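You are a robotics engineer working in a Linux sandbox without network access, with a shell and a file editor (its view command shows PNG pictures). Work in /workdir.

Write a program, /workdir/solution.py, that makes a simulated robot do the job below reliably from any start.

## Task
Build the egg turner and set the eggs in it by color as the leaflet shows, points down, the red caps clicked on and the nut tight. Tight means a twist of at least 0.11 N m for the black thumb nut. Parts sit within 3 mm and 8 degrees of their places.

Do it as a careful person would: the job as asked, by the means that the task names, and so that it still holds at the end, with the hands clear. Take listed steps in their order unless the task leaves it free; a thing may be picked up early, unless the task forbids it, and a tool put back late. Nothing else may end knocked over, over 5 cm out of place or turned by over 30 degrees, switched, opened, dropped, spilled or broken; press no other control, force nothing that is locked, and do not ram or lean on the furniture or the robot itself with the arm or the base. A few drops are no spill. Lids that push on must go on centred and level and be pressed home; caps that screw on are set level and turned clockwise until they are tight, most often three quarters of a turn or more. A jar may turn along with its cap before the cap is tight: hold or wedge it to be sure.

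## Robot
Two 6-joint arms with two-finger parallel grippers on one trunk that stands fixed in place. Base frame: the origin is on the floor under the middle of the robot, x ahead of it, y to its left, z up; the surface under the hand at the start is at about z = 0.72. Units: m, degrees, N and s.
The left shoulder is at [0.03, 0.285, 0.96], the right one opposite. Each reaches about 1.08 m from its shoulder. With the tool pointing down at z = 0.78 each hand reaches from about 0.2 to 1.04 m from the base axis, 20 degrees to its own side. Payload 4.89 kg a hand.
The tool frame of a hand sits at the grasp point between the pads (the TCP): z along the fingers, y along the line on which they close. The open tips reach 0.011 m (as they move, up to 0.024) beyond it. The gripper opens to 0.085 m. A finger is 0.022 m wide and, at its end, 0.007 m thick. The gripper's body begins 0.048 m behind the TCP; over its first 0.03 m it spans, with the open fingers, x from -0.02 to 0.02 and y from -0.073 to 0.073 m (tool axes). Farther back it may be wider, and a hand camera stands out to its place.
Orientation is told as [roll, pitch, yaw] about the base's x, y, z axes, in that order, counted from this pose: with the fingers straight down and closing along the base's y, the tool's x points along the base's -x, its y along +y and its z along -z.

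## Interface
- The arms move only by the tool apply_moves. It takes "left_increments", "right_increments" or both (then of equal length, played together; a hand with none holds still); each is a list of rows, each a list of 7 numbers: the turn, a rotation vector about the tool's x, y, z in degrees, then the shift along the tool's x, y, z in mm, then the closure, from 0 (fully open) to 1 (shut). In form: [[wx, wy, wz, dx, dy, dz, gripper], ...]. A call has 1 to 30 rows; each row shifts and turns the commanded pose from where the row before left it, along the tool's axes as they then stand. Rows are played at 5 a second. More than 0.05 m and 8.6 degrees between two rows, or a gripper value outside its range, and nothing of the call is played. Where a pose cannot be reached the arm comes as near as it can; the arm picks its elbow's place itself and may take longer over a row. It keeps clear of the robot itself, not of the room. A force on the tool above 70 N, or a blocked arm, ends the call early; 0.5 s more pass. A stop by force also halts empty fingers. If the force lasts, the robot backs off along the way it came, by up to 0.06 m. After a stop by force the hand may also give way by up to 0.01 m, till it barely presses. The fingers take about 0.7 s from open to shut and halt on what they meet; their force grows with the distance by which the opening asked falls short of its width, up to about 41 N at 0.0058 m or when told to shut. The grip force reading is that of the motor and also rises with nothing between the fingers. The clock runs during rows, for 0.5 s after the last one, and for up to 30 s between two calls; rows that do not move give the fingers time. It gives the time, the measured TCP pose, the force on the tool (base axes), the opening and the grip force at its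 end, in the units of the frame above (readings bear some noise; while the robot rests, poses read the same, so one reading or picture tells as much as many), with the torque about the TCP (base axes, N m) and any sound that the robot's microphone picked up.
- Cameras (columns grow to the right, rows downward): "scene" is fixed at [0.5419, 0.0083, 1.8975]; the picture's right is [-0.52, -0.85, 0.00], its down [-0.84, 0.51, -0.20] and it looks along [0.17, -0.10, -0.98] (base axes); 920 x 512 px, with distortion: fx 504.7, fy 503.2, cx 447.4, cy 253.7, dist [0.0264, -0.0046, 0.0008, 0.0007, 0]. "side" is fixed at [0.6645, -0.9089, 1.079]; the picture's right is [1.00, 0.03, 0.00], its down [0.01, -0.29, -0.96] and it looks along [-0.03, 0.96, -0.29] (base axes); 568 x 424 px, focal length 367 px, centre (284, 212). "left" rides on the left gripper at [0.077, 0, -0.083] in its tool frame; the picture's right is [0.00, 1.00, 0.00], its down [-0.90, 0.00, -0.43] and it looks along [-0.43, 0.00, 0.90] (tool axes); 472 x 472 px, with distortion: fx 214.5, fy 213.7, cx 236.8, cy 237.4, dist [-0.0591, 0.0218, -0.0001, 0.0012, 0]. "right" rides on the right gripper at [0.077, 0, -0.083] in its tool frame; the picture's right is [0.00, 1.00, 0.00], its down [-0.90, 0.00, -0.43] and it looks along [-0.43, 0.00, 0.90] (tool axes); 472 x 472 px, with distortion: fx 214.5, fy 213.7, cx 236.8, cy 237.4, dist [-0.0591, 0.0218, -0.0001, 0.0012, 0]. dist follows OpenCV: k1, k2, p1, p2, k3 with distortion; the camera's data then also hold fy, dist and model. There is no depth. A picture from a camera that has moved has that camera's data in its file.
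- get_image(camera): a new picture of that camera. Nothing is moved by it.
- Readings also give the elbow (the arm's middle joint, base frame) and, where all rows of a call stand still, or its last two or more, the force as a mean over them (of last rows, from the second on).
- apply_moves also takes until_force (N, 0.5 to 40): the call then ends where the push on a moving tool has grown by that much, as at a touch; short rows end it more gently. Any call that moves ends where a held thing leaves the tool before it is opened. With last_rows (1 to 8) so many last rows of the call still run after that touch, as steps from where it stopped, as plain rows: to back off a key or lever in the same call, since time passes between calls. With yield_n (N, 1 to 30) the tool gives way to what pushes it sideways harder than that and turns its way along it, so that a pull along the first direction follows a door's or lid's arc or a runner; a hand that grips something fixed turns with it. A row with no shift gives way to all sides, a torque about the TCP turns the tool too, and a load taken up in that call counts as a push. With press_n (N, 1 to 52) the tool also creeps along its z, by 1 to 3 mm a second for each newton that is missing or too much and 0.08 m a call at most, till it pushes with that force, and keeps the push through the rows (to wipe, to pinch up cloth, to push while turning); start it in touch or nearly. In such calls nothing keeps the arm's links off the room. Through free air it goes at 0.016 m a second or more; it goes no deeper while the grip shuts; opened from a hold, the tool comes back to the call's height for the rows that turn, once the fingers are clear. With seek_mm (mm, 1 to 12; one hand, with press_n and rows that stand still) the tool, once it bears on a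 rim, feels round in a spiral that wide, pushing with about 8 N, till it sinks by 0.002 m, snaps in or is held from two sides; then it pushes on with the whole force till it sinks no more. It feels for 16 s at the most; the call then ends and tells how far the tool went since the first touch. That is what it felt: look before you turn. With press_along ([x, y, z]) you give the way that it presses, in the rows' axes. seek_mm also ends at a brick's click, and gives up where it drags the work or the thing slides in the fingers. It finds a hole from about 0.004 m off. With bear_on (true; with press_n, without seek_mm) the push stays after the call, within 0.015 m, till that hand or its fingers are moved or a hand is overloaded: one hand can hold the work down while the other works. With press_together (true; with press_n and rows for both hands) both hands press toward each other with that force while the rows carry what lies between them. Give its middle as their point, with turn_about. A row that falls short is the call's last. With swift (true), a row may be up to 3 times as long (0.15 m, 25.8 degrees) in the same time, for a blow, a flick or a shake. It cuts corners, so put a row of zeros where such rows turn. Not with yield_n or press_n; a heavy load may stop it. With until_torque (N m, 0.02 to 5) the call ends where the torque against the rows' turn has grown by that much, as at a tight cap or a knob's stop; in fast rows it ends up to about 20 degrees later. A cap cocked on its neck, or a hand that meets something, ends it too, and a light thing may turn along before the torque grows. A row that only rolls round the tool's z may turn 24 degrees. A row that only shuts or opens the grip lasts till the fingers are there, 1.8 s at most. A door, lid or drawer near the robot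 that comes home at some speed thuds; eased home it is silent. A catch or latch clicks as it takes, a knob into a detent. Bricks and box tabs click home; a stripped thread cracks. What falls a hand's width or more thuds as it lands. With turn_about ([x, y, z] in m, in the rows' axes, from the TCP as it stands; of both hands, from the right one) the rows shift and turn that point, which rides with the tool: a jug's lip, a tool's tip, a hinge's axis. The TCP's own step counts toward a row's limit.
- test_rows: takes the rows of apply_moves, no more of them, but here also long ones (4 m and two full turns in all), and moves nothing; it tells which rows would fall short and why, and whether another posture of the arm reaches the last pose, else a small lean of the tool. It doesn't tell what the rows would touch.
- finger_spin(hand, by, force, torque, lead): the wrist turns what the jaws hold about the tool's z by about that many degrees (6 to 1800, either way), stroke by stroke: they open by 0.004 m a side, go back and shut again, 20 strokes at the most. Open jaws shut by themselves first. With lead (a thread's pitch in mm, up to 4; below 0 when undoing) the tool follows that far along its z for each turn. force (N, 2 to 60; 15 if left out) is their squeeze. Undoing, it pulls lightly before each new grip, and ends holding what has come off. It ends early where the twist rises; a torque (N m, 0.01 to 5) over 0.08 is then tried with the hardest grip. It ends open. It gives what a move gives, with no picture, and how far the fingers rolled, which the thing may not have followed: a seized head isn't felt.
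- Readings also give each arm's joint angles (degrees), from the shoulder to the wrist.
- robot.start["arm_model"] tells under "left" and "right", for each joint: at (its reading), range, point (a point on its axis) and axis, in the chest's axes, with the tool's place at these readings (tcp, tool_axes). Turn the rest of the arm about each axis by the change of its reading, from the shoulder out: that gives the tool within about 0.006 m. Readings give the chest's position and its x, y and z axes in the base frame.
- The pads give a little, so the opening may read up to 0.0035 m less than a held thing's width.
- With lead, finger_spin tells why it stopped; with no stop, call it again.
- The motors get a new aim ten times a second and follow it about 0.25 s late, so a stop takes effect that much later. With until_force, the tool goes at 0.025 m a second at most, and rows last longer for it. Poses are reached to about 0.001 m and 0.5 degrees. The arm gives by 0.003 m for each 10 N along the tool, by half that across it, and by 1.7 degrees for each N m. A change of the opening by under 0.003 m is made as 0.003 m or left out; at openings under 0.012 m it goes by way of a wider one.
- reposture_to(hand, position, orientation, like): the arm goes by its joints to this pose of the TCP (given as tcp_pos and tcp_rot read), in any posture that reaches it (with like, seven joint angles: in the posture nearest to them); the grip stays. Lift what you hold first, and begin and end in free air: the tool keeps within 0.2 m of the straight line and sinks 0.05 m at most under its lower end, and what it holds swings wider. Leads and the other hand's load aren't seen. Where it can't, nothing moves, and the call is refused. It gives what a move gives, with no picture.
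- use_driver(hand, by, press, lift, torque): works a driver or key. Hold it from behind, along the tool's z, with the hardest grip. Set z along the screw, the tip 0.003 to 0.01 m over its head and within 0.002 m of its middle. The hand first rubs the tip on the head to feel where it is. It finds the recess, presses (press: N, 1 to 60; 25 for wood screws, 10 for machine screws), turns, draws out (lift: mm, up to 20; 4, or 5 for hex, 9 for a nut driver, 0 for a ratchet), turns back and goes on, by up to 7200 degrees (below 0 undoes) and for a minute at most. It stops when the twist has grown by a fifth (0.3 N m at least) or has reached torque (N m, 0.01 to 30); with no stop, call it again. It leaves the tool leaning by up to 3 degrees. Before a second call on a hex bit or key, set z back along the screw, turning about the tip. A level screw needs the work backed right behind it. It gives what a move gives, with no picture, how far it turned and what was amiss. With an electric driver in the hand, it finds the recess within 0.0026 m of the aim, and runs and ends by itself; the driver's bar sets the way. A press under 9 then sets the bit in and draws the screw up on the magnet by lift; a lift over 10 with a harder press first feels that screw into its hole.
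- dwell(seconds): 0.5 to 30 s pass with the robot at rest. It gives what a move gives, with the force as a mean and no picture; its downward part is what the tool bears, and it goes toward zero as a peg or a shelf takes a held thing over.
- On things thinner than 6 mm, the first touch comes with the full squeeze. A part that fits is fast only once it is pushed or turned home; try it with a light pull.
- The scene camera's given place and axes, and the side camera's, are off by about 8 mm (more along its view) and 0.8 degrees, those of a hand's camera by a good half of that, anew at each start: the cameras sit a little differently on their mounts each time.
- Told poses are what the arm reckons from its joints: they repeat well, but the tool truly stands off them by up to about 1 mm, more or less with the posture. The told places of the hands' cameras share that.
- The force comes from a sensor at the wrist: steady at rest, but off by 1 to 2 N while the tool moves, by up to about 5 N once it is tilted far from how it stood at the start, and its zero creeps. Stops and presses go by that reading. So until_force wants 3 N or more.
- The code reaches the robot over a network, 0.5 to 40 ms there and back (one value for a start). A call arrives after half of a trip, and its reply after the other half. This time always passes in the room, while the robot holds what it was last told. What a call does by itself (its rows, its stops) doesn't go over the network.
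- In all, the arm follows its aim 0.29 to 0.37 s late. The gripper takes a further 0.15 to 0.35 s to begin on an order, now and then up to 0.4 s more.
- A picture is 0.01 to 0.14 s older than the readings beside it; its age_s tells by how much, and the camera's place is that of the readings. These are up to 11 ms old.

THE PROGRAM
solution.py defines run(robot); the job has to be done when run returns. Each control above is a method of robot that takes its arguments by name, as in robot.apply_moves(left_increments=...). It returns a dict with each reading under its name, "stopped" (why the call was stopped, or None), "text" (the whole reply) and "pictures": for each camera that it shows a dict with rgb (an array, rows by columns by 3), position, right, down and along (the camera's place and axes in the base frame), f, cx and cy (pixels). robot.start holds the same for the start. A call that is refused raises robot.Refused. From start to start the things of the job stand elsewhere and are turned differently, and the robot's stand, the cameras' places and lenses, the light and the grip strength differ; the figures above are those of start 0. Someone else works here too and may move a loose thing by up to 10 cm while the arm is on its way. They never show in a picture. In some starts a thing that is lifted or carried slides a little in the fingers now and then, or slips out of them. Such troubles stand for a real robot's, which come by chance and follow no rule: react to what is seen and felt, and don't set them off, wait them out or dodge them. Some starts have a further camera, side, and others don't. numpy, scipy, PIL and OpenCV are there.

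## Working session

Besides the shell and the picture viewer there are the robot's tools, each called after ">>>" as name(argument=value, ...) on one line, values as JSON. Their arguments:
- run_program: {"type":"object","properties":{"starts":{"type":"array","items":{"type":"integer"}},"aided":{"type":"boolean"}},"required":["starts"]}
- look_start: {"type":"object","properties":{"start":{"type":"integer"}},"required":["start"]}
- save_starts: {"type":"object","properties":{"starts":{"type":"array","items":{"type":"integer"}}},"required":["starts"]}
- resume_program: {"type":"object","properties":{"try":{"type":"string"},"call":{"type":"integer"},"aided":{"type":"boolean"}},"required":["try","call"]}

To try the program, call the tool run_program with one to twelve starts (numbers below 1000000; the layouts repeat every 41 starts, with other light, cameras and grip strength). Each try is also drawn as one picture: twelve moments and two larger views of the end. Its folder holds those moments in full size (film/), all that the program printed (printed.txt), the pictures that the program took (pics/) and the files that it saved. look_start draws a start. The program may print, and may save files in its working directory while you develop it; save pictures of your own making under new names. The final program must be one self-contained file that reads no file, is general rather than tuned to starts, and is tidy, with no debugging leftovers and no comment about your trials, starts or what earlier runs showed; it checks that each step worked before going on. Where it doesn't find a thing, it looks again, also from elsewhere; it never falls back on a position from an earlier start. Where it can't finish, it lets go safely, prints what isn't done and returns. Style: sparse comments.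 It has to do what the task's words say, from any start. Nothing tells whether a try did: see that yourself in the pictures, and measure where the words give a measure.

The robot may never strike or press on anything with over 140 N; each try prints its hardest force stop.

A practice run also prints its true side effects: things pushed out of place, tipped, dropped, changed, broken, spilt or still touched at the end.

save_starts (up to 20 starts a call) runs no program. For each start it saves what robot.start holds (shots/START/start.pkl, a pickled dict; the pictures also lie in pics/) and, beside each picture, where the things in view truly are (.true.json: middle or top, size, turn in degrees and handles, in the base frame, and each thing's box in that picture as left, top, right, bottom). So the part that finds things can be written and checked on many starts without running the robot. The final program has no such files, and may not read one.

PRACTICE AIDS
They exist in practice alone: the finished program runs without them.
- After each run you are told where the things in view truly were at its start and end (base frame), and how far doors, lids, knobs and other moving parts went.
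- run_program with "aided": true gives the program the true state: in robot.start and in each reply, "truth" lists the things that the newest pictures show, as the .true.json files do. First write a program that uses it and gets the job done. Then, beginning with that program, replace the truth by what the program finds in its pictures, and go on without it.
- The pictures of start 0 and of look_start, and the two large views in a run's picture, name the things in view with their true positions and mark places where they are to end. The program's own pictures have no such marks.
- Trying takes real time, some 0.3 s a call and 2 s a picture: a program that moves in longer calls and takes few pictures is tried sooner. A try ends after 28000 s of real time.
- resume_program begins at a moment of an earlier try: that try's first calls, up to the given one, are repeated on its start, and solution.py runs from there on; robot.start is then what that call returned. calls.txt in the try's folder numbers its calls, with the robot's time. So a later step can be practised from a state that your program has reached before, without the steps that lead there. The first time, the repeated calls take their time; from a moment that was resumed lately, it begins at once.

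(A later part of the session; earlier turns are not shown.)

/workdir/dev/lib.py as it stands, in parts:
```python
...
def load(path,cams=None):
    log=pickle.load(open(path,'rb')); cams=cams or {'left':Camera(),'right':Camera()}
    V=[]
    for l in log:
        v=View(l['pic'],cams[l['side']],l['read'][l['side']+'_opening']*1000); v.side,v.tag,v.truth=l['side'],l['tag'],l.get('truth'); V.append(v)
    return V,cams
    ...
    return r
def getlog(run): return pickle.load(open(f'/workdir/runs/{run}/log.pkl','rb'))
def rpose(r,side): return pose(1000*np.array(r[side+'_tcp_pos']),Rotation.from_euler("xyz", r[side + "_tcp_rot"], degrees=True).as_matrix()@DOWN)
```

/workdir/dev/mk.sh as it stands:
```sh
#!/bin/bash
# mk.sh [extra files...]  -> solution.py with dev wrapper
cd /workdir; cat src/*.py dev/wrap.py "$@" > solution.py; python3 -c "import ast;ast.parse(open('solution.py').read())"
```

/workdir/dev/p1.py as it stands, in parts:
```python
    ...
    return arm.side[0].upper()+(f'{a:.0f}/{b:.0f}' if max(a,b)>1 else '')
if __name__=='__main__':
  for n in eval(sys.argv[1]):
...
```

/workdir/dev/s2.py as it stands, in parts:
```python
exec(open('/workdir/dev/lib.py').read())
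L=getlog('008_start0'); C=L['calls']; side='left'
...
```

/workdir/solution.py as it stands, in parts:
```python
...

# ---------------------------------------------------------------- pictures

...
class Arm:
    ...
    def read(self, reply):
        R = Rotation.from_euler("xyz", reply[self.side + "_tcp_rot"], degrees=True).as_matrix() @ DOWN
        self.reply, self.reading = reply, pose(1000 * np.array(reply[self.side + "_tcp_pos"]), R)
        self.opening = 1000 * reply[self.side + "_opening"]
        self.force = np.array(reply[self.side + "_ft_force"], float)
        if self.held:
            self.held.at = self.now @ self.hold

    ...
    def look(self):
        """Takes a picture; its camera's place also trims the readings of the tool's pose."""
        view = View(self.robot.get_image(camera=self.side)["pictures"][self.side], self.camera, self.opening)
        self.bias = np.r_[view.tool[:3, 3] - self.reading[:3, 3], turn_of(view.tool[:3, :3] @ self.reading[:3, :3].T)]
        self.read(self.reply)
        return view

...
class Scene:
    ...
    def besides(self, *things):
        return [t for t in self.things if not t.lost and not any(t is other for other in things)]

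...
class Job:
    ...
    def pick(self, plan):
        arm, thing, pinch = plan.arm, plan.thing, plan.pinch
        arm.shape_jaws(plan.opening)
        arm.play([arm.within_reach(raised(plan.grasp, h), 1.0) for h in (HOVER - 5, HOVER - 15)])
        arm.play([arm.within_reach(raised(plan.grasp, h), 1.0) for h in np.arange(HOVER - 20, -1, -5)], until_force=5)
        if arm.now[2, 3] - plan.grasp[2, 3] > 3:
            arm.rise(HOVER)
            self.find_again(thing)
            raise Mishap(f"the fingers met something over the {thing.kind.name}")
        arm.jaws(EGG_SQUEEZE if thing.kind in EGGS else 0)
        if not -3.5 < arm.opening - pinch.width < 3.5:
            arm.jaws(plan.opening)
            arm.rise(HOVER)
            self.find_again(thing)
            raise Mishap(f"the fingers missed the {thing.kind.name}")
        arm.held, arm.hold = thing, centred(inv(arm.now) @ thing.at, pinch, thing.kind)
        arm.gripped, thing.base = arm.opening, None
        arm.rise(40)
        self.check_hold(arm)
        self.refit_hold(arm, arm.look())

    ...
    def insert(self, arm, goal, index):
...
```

```bash
cd /workdir
cat > dev/replay.py <<'EOF'
import pickle,sys,cv2,numpy as np
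class Done(BaseException): pass
class Fake:
    class Refused(Exception): pass
    def __init__(self,log,stop=None):
        self.log,self.k,self.stop=log,0,stop; self.start=self.un(log['start']); self.truth=self.start.get('truth')
    def un(self,r):
        r=dict(r)
        if r.get('pictures'): r['pictures']={c:{**p,'rgb':cv2.imdecode(p['rgb'],1)} for c,p in r['pictures'].items()}
        return r
    def __getattr__(self,name):
        def call(**kw):
            if self.k>=len(self.log['calls']) or self.k==self.stop: raise Done()
            n,k,r=self.log['calls'][self.k]; self.k+=1
            if n!=name: print('diverged at',self.k,n,name); raise Done()
            if 'refused' in r: raise self.Refused(r['refused'])
            if r.get('truth'): self.truth=r['truth']
            return self.un(r)
        return call
def replay(run,patch=None,stop=None,src=None):
    G={'__name__':'sol'}; exec(compile(open(src or f'/workdir/runs/{run}/solution.py').read(),'solution.py','exec'),G); G['REPLAY']=True
    f=Fake(pickle.load(open(f'/workdir/runs/{run}/log.pkl','rb')),stop); G['FAKE']=f
    if patch: patch(G)
    try: G['run'](f)
    except Done: pass
    return G
EOF
cat > dev/h1.py <<'EOF'
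# dump in-hand cases
import sys; sys.path.insert(0,'/workdir/dev'); from replay import *
for run in sys.argv[1:]:
    D=[]
    def patch(G):
        def before(j,arm,view):
            f=G['FAKE']; t=arm.held
            if getattr(arm,'_h',(0,))[0] is not t or arm._h[2]!=arm.gripped: arm._h=(t,arm.hold,arm.gripped)
            D.append(dict(call=f.k,side=arm.side,kind=t.kind.name,hold0=arm._h[1],tool=arm.now,opening=arm.opening,fix=arm.camera.fix,wood=arm.camera.wood,truth=f.log['calls'][f.k-1][2].get('truth'),frame=j.scene.frame.at,others=[(o.kind.name,o.at) for o in j.scene.besides(t)]))
        G['_hook'](G['Job'],'refit_hold',before)
    replay(run,patch); pickle.dump(D,open(f'/tmp/hold_{run}.pkl','wb')); print(run,len(D))
EOF
python3 dev/h1.py 008_start0 & python3 dev/h1.py 008_start21; wait
python3 - <<'EOF'
import pickle
L=pickle.load(open('/workdir/runs/008_start0/log.pkl','rb'))
print([k for k in L['calls'][152][2] if not k.startswith(('left','right'))], L['calls'][152][2].get('heard'))
print({k:v for k,v in L['calls'][209][2].items() if not k.startswith(('left','text','truth'))})
for k in range(206,216): 
    r=L['calls'][k][2]; print(k+1,L['calls'][k][0],r.get('right_tcp_pos'),r.get('right_tcp_rot'),r.get('right_torque'),[(t['centre'],t['yaw'],t['tilt'],t['foot_top_z']) for t in r.get('truth') or [] if 'nut' in t['name']])
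for t in L['calls'][-2][2]['truth']: print(t['name'],t['centre'],t['tilt'],t['foot_top_z'])
EOF
```

```text
cradle 1: the cradle slipped out
cradle 1: the cradle didn't go in
ut
    self.insert(arm, goal, index)
    ~~~~~~~~~~~^^^^^^^^^^^^^^^^^^
  File "solution.py", line 1484, in insert
    raise Mishap(f"the {kind.name} didn't go in")
sol.Mishap: the cradle didn't go in

008_start21 12
link bar: the fingers missed the link bar
008_start0 47
['stopped', 'text', 'time_s', 'chest position', 'chest axes', 'heard', 'truth', 'pictures'] snap
{'stopped': None, 'time_s': 381.7, 'right_tcp_pos': [0.8631, -0.1091, 0.8299], 'right_tcp_rot': [0.4, 2.0, -119.7], 'right_ft_force': [0.2, -0.9, 0.7], 'right_mean force': [0.35, -0.48, 0.81], 'right_torque': [0.12, 0.04, 0.01], 'right_opening': 0.0385, 'right_finger_force': 0.1, 'right_joint angles': [11.9, 59.4, 0.0, 46.4, 107.5, 88.7, 131.6], 'right_elbow': [0.417, -0.3379, 1.1759], 'chest position': [0.0001, -0.0, 0.96], 'chest axes': [[1.0, 0.0, 0.0], [0.0, 1.0, 0.0], [0.0, 0.0, 1.0]], 'fingers rolled': 1080.0, 'strokes': 7, 'pictures': {}}
207 get_image None None None [([0.865, -0.104, 0.814], 171.0, 3, [0.806, 0.822])]
208 apply_moves [0.8646, -0.1081, 0.8345] [0.0, -2.5, 60.0] [-0.01, -0.07, -0.01] [([0.865, -0.105, 0.815], 171.0, 3, [0.807, 0.823])]
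209 apply_moves [0.8646, -0.1077, 0.8269] [-0.1, -2.5, 60.0] [0.01, -0.01, 0.01] [([0.866, -0.105, 0.807], 170.0, 0, [0.8, 0.814])]
210 finger_spin [0.8631, -0.1091, 0.8299] [0.4, 2.0, -119.7] [0.12, 0.04, 0.01] [([0.865, -0.105, 0.804], 170.0, 0, [0.797, 0.811])]
211 finger_spin [0.8648, -0.1087, 0.8342] [0.8, -2.5, 40.2] [0.06, 0.05, 0.01] [([0.865, -0.104, 0.803], -35.0, 0, [0.796, 0.81])]
212 finger_spin [0.8648, -0.1087, 0.8342] [0.8, -2.5, 40.2] [0.07, 0.05, 0.01] [([0.865, -0.104, 0.803], -35.0, 0, [0.796, 0.81])]
213 apply_moves [0.8648, -0.1087, 0.8341] [0.8, -2.5, 40.2] [0.03, 0.05, 0.01] [([0.865, -0.105, 0.803], -35.0, 0, [0.796, 0.81])]
214 apply_moves [0.8645, -0.1089, 0.8891] [0.7, -2.5, 40.2] [0.15, -0.06, 0.0] [([0.865, -0.105, 0.803], -35.0, 0, [0.796, 0.81])]
215 get_image None None None [([0.865, -0.105, 0.803], -35.0, 0, [0.796, 0.81])]
216 apply_moves [0.8696, -0.2692, 0.8319] [-0.8, 0.0, 0.1] [-0.01, 0.09, 0.0] [([0.865, -0.105, 0.803], -35.0, 0, [0.796, 0.81])]
yellow egg cradle [0.79, -0.035, 0.772] 0 [0.74, 0.804]
yellow egg cradle [0.79, 0.035, 0.772] 0 [0.74, 0.804]
yellow egg cradle [0.789, 0.105, 0.772] 0 [0.74, 0.804]
turner motor [0.865, -0.105, 0.766] 0 [0.728, 0.804]
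blue link bar [0.864, 0.0, 0.797] 0 [0.786, 0.808]
brown setting egg [0.752, 0.105, 0.763] 1 [0.734, 0.792]
brown setting egg [0.826, 0.105, 0.763] 1 [0.734, 0.792]
blue setting egg [0.827, 0.035, 0.763] 1 [0.734, 0.792]
blue setting egg [0.754, 0.036, 0.763] 13 [0.73, 0.797]
white setting egg [0.827, -0.035, 0.763] 1 [0.734, 0.792]
white setting egg [0.753, -0.035, 0.763] 1 [0.734, 0.792]
red pin cap [0.864, 0.105, 0.802] 0 [0.794, 0.81]
red pin cap [0.865, 0.035, 0.802] 0 [0.794, 0.81]
red pin cap [0.865, -0.035, 0.802] 0 [0.794, 0.81]
black thumb nut [0.865, -0.105, 0.803] 0 [0.796, 0.81]
egg turner frame [0.79, 0.0, 0.751] 0 [0.72, 0.783]
```

```bash
cd /workdir; ls; wc -l src/*.py dev/*.py
```

```text
dev
pics
runs
shots
solution.py
src
start0
stats.py
stats2.py
   272 src/a_geometry.py
   101 src/b_models.py
   331 src/c_vision.py
   133 src/d_arm.py
   170 src/e_scene.py
   239 src/f_plan.py
   324 src/g_job.py
    44 dev/col.py
     9 dev/col2.py
    17 dev/ex1.py
    67 dev/ex2.py
    31 dev/ex3.py
    39 dev/ex4.py
    19 dev/f1.py
    29 dev/f2.py
    23 dev/f3.py
    17 dev/f4.py
     6 dev/f5.py
    66 dev/fitdims.py
    11 dev/h1.py
    23 dev/kin.py
    38 dev/lib.py
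    29 dev/lib0.py
    11 dev/lift.py
    42 dev/models.py
    15 dev/mont.py
    55 dev/p1.py
    15 dev/p2.py
    10 dev/p3.py
    26 dev/replay.py
    16 dev/s1.py
    10 dev/s2.py
    15 dev/show.py
    19 dev/t1.py
    13 dev/t2.py
    23 dev/t3.py
    23 dev/t4.py
     7 dev/v1.py
    15 dev/v10.py
    14 dev/v2.py
    49 dev/v3.py
    17 dev/v4.py
     6 dev/v5.py
    18 dev/v6.py
    14 dev/v7.py
    13 dev/v8.py
    12 dev/v9.py
   115 dev/wrap.py
  2611 total
```

```bash
cd /workdir; cat src/a_geometry.py src/b_models.py
```

```text
"""Builds the egg turner as its leaflet shows and sets the eggs in it. Lengths are in mm, angles in degrees."""
import functools
import itertools

import cv2
import numpy as np
from scipy import ndimage
from scipy.spatial.transform import Rotation

TABLE = 720.0
X, Y, Z = np.eye(3)


# ---------------------------------------------------------------- geometry

def norm(v):
    return np.linalg.norm(v, axis=-1)


def unit(v):
    v = np.asarray(v, float)
    return v / np.maximum(norm(v), 1e-12)[..., None]


def turn(vector):
    return cv2.Rodrigues(np.radians(np.asarray(vector, float)))[0]


def turn_of(R):
    return np.degrees(Rotation.from_matrix(R).as_rotvec())


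def swing(a, b):
    """The shortest turn that takes direction a to direction b, as a rotation vector."""
    axis = np.cross(a, b)
    if norm(axis) < 1e-9:
        axis = np.cross(a, X if abs(a[0]) < 0.9 else Y)
    return unit(axis) * angle(a, b)


def angle(a, b):
    return np.degrees(np.arccos(np.clip(unit(a) @ unit(b), -1, 1)))


def wrap(a):
    return (a + 180.0) % 360.0 - 180.0


def pose(p=(0, 0, 0), R=None):
    T = np.eye(4)
    T[:3, 3] = p
    if R is not None:
        T[:3, :3] = R
    return T


def flat(x, y, z=TABLE, yaw=0.0):
    return pose((x, y, z), turn(Z * yaw))


def yaw_of(T):
    return np.degrees(np.arctan2(T[1, 0], T[0, 0]))


def inv(T):
    return pose(-T[:3, :3].T @ T[:3, 3], T[:3, :3].T)


def apply(T, P):
    return np.asarray(P, float) @ T[:3, :3].T + T[:3, 3]


def shifted(T, by):
    return pose(T[:3, 3] + by, T[:3, :3])


def twist(v):
    return pose(v[:3], turn(v[3:]))


def line(a, b, step):
    a, b = np.asarray(a, float), np.asarray(b, float)
    n = max(2, int(norm(b - a) / step + 0.37))
    return a + np.outer((np.arange(n) + 0.5) / n, b - a), np.tile(unit(b - a), (n, 1))


def circle(centre, radius, step):
    n = max(12, int(2 * np.pi * radius / step + 0.37))
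    a = (np.arange(n) + 0.5) * 2 * np.pi / n
    out = np.stack([np.cos(a), np.sin(a), 0 * a], 1)
    return np.asarray(centre, float) + radius * out, np.cross(Z, out)


def joined(pairs):
    return tuple(np.concatenate(column) for column in zip(*pairs))


def slab(o, d, lo, hi):
    d = np.where(np.abs(d) < 1e-9, 1e-9, d)
    a, b = (lo - o) / d, (hi - o) / d
    return np.minimum(a, b), np.maximum(a, b)


def round_span(o, D):
    """Where rays from o enter and leave the unit circle or sphere."""
    a, b = np.maximum((D * D).sum(1), 1e-12), D @ o
    root = b * b - a * (o @ o - 1)
    half = np.sqrt(np.maximum(root, 0))
    return np.where(root > 0, (-b - half) / a, np.inf), np.where(root > 0, (-b + half) / a, -np.inf)


class Box:
    def __init__(self, x, y, z, at=None):
        self.lo, self.hi = np.sort(np.array([x, y, z], float), 1).T
        self.at = np.eye(4) if at is None else at

    def hit(self, o, D):
        near, far = slab(o, D, self.lo, self.hi)
        t = near.max(1)
        return np.where((t < far.min(1)) & (t > 0), t, np.inf), np.eye(3)[near.argmax(1)]

    def edges(self, step):
        out = []
        for k in range(3):
            for u, v in itertools.product((self.lo, self.hi), repeat=2):
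                a = self.lo.copy()
                a[k - 1], a[k - 2] = u[k - 1], v[k - 2]
                b = a.copy()
                b[k] = self.hi[k]
                out.append(line(a, b, step))
        return out

    def outline(self, eye, step):
        return []

    def corners(self):
        return np.array(list(itertools.product(*zip(self.lo, self.hi))))

    def distance(self, P):
        q = np.maximum(self.lo - P, P - self.hi)
        return norm(np.maximum(q, 0)) + np.minimum(q.max(1), 0)


class Tube:
    def __init__(self, radius, z, at=None, bore=0.0, rims=None):
        self.radius, self.z, self.bore, self.rims = radius, sorted(z), bore, z if rims is None else rims
        self.at = np.eye(4) if at is None else at

    def hit(self, o, D):
        a, b = slab(o[2], D[:, 2], *self.z)
        c, d = round_span(o[:2] / self.radius, D[:, :2] / self.radius)
        t, end = np.maximum(a, c), np.minimum(b, d)
        if self.bore:
            e, f = round_span(o[:2] / self.bore, D[:, :2] / self.bore)
            t = np.where((t > e) & (t < f), f, t)
        t = np.where((t < end) & (t > 0), t, np.inf)
        side = unit((o + D * np.minimum(t, 1e5)[:, None]) * (1, 1, 0))
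        return t, np.where((t == a)[:, None], Z, side)

    def edges(self, step):
        return [circle(Z * z, r, step) for z in self.rims for r in (self.radius, self.bore) if r]

    def outline(self, eye, step):
        spread = np.arccos(min(1.0, self.radius / max(norm(eye[:2]), 1e-6)))
        spots = [self.radius * np.array([np.cos(a), np.sin(a)])
                 for a in np.arctan2(eye[1], eye[0]) + np.array([spread, -spread])]
        return [line([*s, self.z[0]], [*s, self.z[1]], step) for s in spots]

    def corners(self):
        return np.array(list(itertools.product(*[(-self.radius, self.radius)] * 2, self.z)))

    def distance(self, P):
        r = norm(P[:, :2])
        across = np.maximum(r - self.radius, self.bore - r) if self.bore else r - self.radius
        q = np.stack([across, np.maximum(self.z[0] - P[:, 2], P[:, 2] - self.z[1])], 1)
        return norm(np.maximum(q, 0)) + np.minimum(q.max(1), 0)


class Ovoid:
    """An egg about its middle, with its point toward -z."""

    def __init__(self, radius, half, taper):
        self.axes, self.taper, self.at = np.array([radius, radius, half]), taper, np.eye(4)

    def surface(self, S):
        P = S * self.axes
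        P[:, :2] *= 1 + self.taper * S[:, 2:]
        return P

    def hit(self, o, D):
        t = round_span(o / self.axes, D / self.axes)[0]
        return np.where(t > 0, t, np.inf), unit(o + D * np.minimum(t, 1e5)[:, None])

    def corners(self):
        return np.array(list(itertools.product((-1, 1), repeat=3))) * self.axes

    def rim(self, eye, count=72):
        """Points of the outline as seen from eye, with the outward normals there."""
        w = unit(eye / self.axes)
        around = circle((0, 0, 0), 1.0, 2 * np.pi / count)[0] @ turn(swing(Z, w)).T
        low, high = np.full(count, -0.6), np.full(count, 1.3)
        for _ in range(11):
            mid = (low + high) / 2
            S = around * np.cos(mid)[:, None] + np.outer(np.sin(mid), w)
            P, k = self.surface(S), 1 + self.taper * S[:, 2]
            N = S / self.axes
            N[:, :2] /= k[:, None]
            N[:, 2] -= (1 - S[:, 2] ** 2) * self.taper / (k * self.axes[2])
            facing = ((eye - P) * N).sum(1) > 0
            low, high = np.where(facing, low, mid), np.where(facing, mid, high)
        return P, unit(N)

    def distance(self, P):
        k = 1 + self.taper * np.clip(P[:, 2:] / self.axes[2], -1, 1)
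        S = np.hstack([P[:, :2] / k, P[:, 2:]]) / self.axes
        r = np.maximum(norm(S), 1e-6)
        return r * (r - 1) / np.maximum(norm(S / self.axes), 1e-9)


class Shape:
    """A body made of solids. Marks are edges on its surface that no solid has, such as holes."""

    def __init__(self, solids, marks=(), step=2.0):
        self.solids, self.step = solids, step
        self.backs = [inv(s.at) for s in solids]
        self.round = solids[0] if isinstance(solids[0], Ovoid) else None
        if self.round:
            self.points = self.round.surface(unit(np.random.default_rng(0).normal(size=(400, 3))))
        else:
            pairs = [(apply(s.at, P), T @ s.at[:3, :3].T) for s in solids for P, T in s.edges(step)]
            self.points, self.tangents = joined(pairs + list(marks))
            self.marked = np.arange(len(self.points)) >= sum(len(P) for P, _ in pairs)
        self.lo, self.hi = self.points.min(0) - 0.5, self.points.max(0) + 0.5
        self.centre = np.zeros(3) if self.round else (self.lo + self.hi) / 2
        self.radius = norm(self.points - self.centre).max() + 1
        self.recent = []

    def hit(self, o, D):
        best, normal = np.full(len(D), np.inf), np.zeros_like(D)
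        for solid, back in zip(self.solids, self.backs):
            t, n = solid.hit(apply(back, o), D @ back[:3, :3].T)
            nearer = t < best
            best[nearer], normal[nearer] = t[nearer], n[nearer] @ back[:3, :3]
        return best, normal

    def distance(self, P):
        return np.min([s.distance(apply(b, P)) for s, b in zip(self.solids, self.backs)], 0)

    def edges(self, eye):
        """The edge points seen from eye, the outward direction across each, and whether it is on the outline."""
        for earlier, edges in self.recent:
            if norm(eye - earlier) < 0.015 * norm(eye):
                return edges
        self.recent = [(eye, self.trace(eye))] + self.recent[:30]
        return self.recent[0][1]

    def trace(self, eye):
        if self.round:
            P, M = self.round.rim(eye)
            return P, M, np.ones(len(P), bool)
        sides = [(apply(s.at, P), T @ s.at[:3, :3].T) for s, b in zip(self.solids, self.backs)
                 for P, T in s.outline(apply(b, eye), self.step)]
        P, T = joined([(self.points, self.tangents)] + sides)
        M, far = unit(np.cross(T, P - eye)), norm(P - eye)
        (ta, na), (tb, nb) = (self.hit(eye, unit(P + 0.1 * s * M - eye)) for s in (1, -1))
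        nearest = np.minimum(ta, tb)
        marked = np.r_[self.marked, np.zeros(len(P) - len(self.marked), bool)]
        outer = np.isinf(ta) != np.isinf(tb)
        crease = (np.abs((na * nb).sum(1)) < 0.8) | (np.maximum(ta, tb) > far + 4)
        grazing = np.arange(len(P)) >= len(self.marked)
        seen = (nearest > far - 0.8 - 2 * grazing) & (nearest < far + 4) & (outer | crease | marked)
        return P[seen], np.where((ta < tb)[:, None], -M, M)[seen], outer[seen]


# ---------------------------------------------------------------- the things

SLOTS = (-35.0, 35.0, 105.0)
EGG_ORDER = ("white", "blue", "brown")
LINK_X, POCKET_Y, RING_X = 75.0, -105.0, 37.0
PLATE, CRADLE_SEAT, TRUNNION, PIN_TOP, STUD_TOP, BAR_SEAT, BAR_TOP = 6.0, 20.0, 35.0, 64.0, 76.0, 65.0, 72.0
EGG_IN_RING, EGG_IN_CUP = 24.3, 38.3
CUPS = [(x, y) for x in (-75.0, 0.0, 75.0) for y in (-37.5, 37.5)]
OPEN = 85.3


def frame_shape():
    solids = [Box((-94.4, 94.4), (-141.8, 141.8), (2.5, 6.4))]
    ends = np.r_[-65.2, np.add.outer(SLOTS, (-4.7, 4.7)).ravel(), 135.2].reshape(-1, 2)
    for s in (1, -1):
        solids += [Box((s * 79.6, s * 88.1), (-65.2, 135.2), (6.4, 51))]
        solids += [Box((s * 79.6, s * 88.1), end, (51, 62)) for end in ends]
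        solids += [Box(LINK_X + s * np.array([15.6, 19]), POCKET_Y + np.array([-24, 24]), (6.4, 22)),
                   Box(LINK_X + np.array([-15.6, 15.6]), POCKET_Y + s * np.array([20.6, 24]), (6.4, 22))]
    return Shape(solids, step=3.0)


def cradle_shape():
    solids = [Box((-15, 15), (-7, 7), (0, 8)), Tube(3, (45, PIN_TOP), pose(X * LINK_X))]
    for s in (1, -1):
        solids += [Tube(23, (0, 8), pose(X * s * RING_X), bore=17), Box((s * 59, s * 72), (-7, 7), (0, 8)),
                   Box((s * 72, s * 78), (-9, 9), (0, 45)), Tube(3.5, (s * 78, s * 94), pose(Z * TRUNNION, turn(Y * 90)))]
    return Shape(solids)


def finger_drop(opening):
    """How much farther the pads stand out than when the jaws are wide open."""
    return np.sqrt(57.5 ** 2 - (opening / 2 - 5.65) ** 2) - 44


def pad_boxes(opening):
    h, d = opening / 2, finger_drop(opening)
    return [Box((-9.7, 9.7), (s * (h - 0.35), s * (h + 7.85)), (d - 26.5, d + 11.05)) for s in (1, -1)]


@functools.lru_cache(None)
def gripper_shape(opening):
    h, d = opening / 2, finger_drop(opening)
    solids = pad_boxes(opening) + [Box((-21, 21), (-38, 38), (-98, -53)), Tube(40, (-190, -96))]
    for s in (1, -1):
        solids += [Box((-8, 8), (s * (h + 7), s * (h + 14)), (d - 27, d - 6)),
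                   Box((-14, 14), (s * (h + 2), s * (h + 31)), (d - 46, d - 26))]
        for a, b, half in (((0, s * 13.2, -77.5), (0, s * (h + 7.5), d - 33.5), 19.5),
                           ((0, s * (31.2 + 0.73 * h), d - 87), (0, s * (h + 25.5), d - 40), 14)):
            link = np.subtract(b, a)
            solids.append(Box((-half, half), (-6, 6), (-6, norm(link) + 6), pose(a, turn(swing(Z, link)))))
    return Shape(solids, step=4.0)


class Kind:
    """Period is the turn after which it looks the same (0: round); rests are the ways it can lie; above
    steel it has not its own colour."""

    def __init__(self, name, shape, colour, period, rests=(), steel=np.inf):
        self.name, self.shape, self.colour, self.period, self.steel = name, shape, colour, period, steel
        self.rests = []
        for R in map(turn, ((0, 0, 0), *rests)):
            self.rests.append(pose(Z * -(shape.points @ R[2]).min(), R))
        if not shape.round:
            self.rests[0] = np.eye(4)


EGG_SHAPE = Shape([Ovoid(21.4, 28.5, 0.07)])
PADS = Kind("pads", Shape(pad_boxes(OPEN), step=1.0), "black", 180)
FRAME = Kind("frame", frame_shape(), "white", 180)
LEAFLET = Kind("leaflet", Shape([Box((0, 9), (-205, 205), (0, 300), pose(R=turn(Y * 30))),
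                                 Box((5, 180), (-205, 205), (0, 3))], step=8.0), "white", 360)
BOARD = Kind("egg board", Shape([Box((-110, 110), (-72, 72), (0, 8))]
                                + [Tube(24, (8, 24), pose((x, y, 0)), bore=18) for x, y in CUPS], step=3.0), "board", 180)
CRADLE = Kind("cradle", cradle_shape(), "yellow", 180, [X * 110.7, X * -110.7], steel=45.1)
MOTOR = Kind("motor", Shape([Box((-20, 20), (-15, 15), (0, 53)), Tube(10, (53, 59)), Tube(3, (59, STUD_TOP))], step=1.5),
             "black", 180, [X * 90, Y * 90], steel=53.1)
BAR = Kind("link bar", Shape([Box((-114, 114), (-7, 7), (0, 7)), Box((-20, 20), (-3, 3), (7, 22))],
                             [circle((x, 0, 7), 3.75, 1.2) for x in (-105, -35, 35, 105)]), "navy", 180, [X * 90])
CAP = Kind("cap", Shape([Tube(8, (0, 12.5)), Tube(5, (12.5, 16), rims=(16,))], step=1.0), "red", 0, [X * 90, X * 180])
NUT = Kind("thumb nut", Shape([Tube(13, (0, 13), bore=3)], step=1.0), "black", 0, [X * 90])
EGGS = [Kind(colour + " egg", EGG_SHAPE, colour, 0, [X * 90]) for colour in EGG_ORDER]


class Thing:
    def __init__(self, kind, at):
        self.kind, self.shape, self.at = kind, kind.shape, at
        self.base, self.seat, self.lost = None, None, False

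    @property
    def middle(self):
        return apply(self.at, self.shape.centre)

    @property
    def lean(self):
        return angle(self.at[:3, 2], Z)

    def distance(self, P):
        return self.shape.distance(apply(inv(self.at), P))
```

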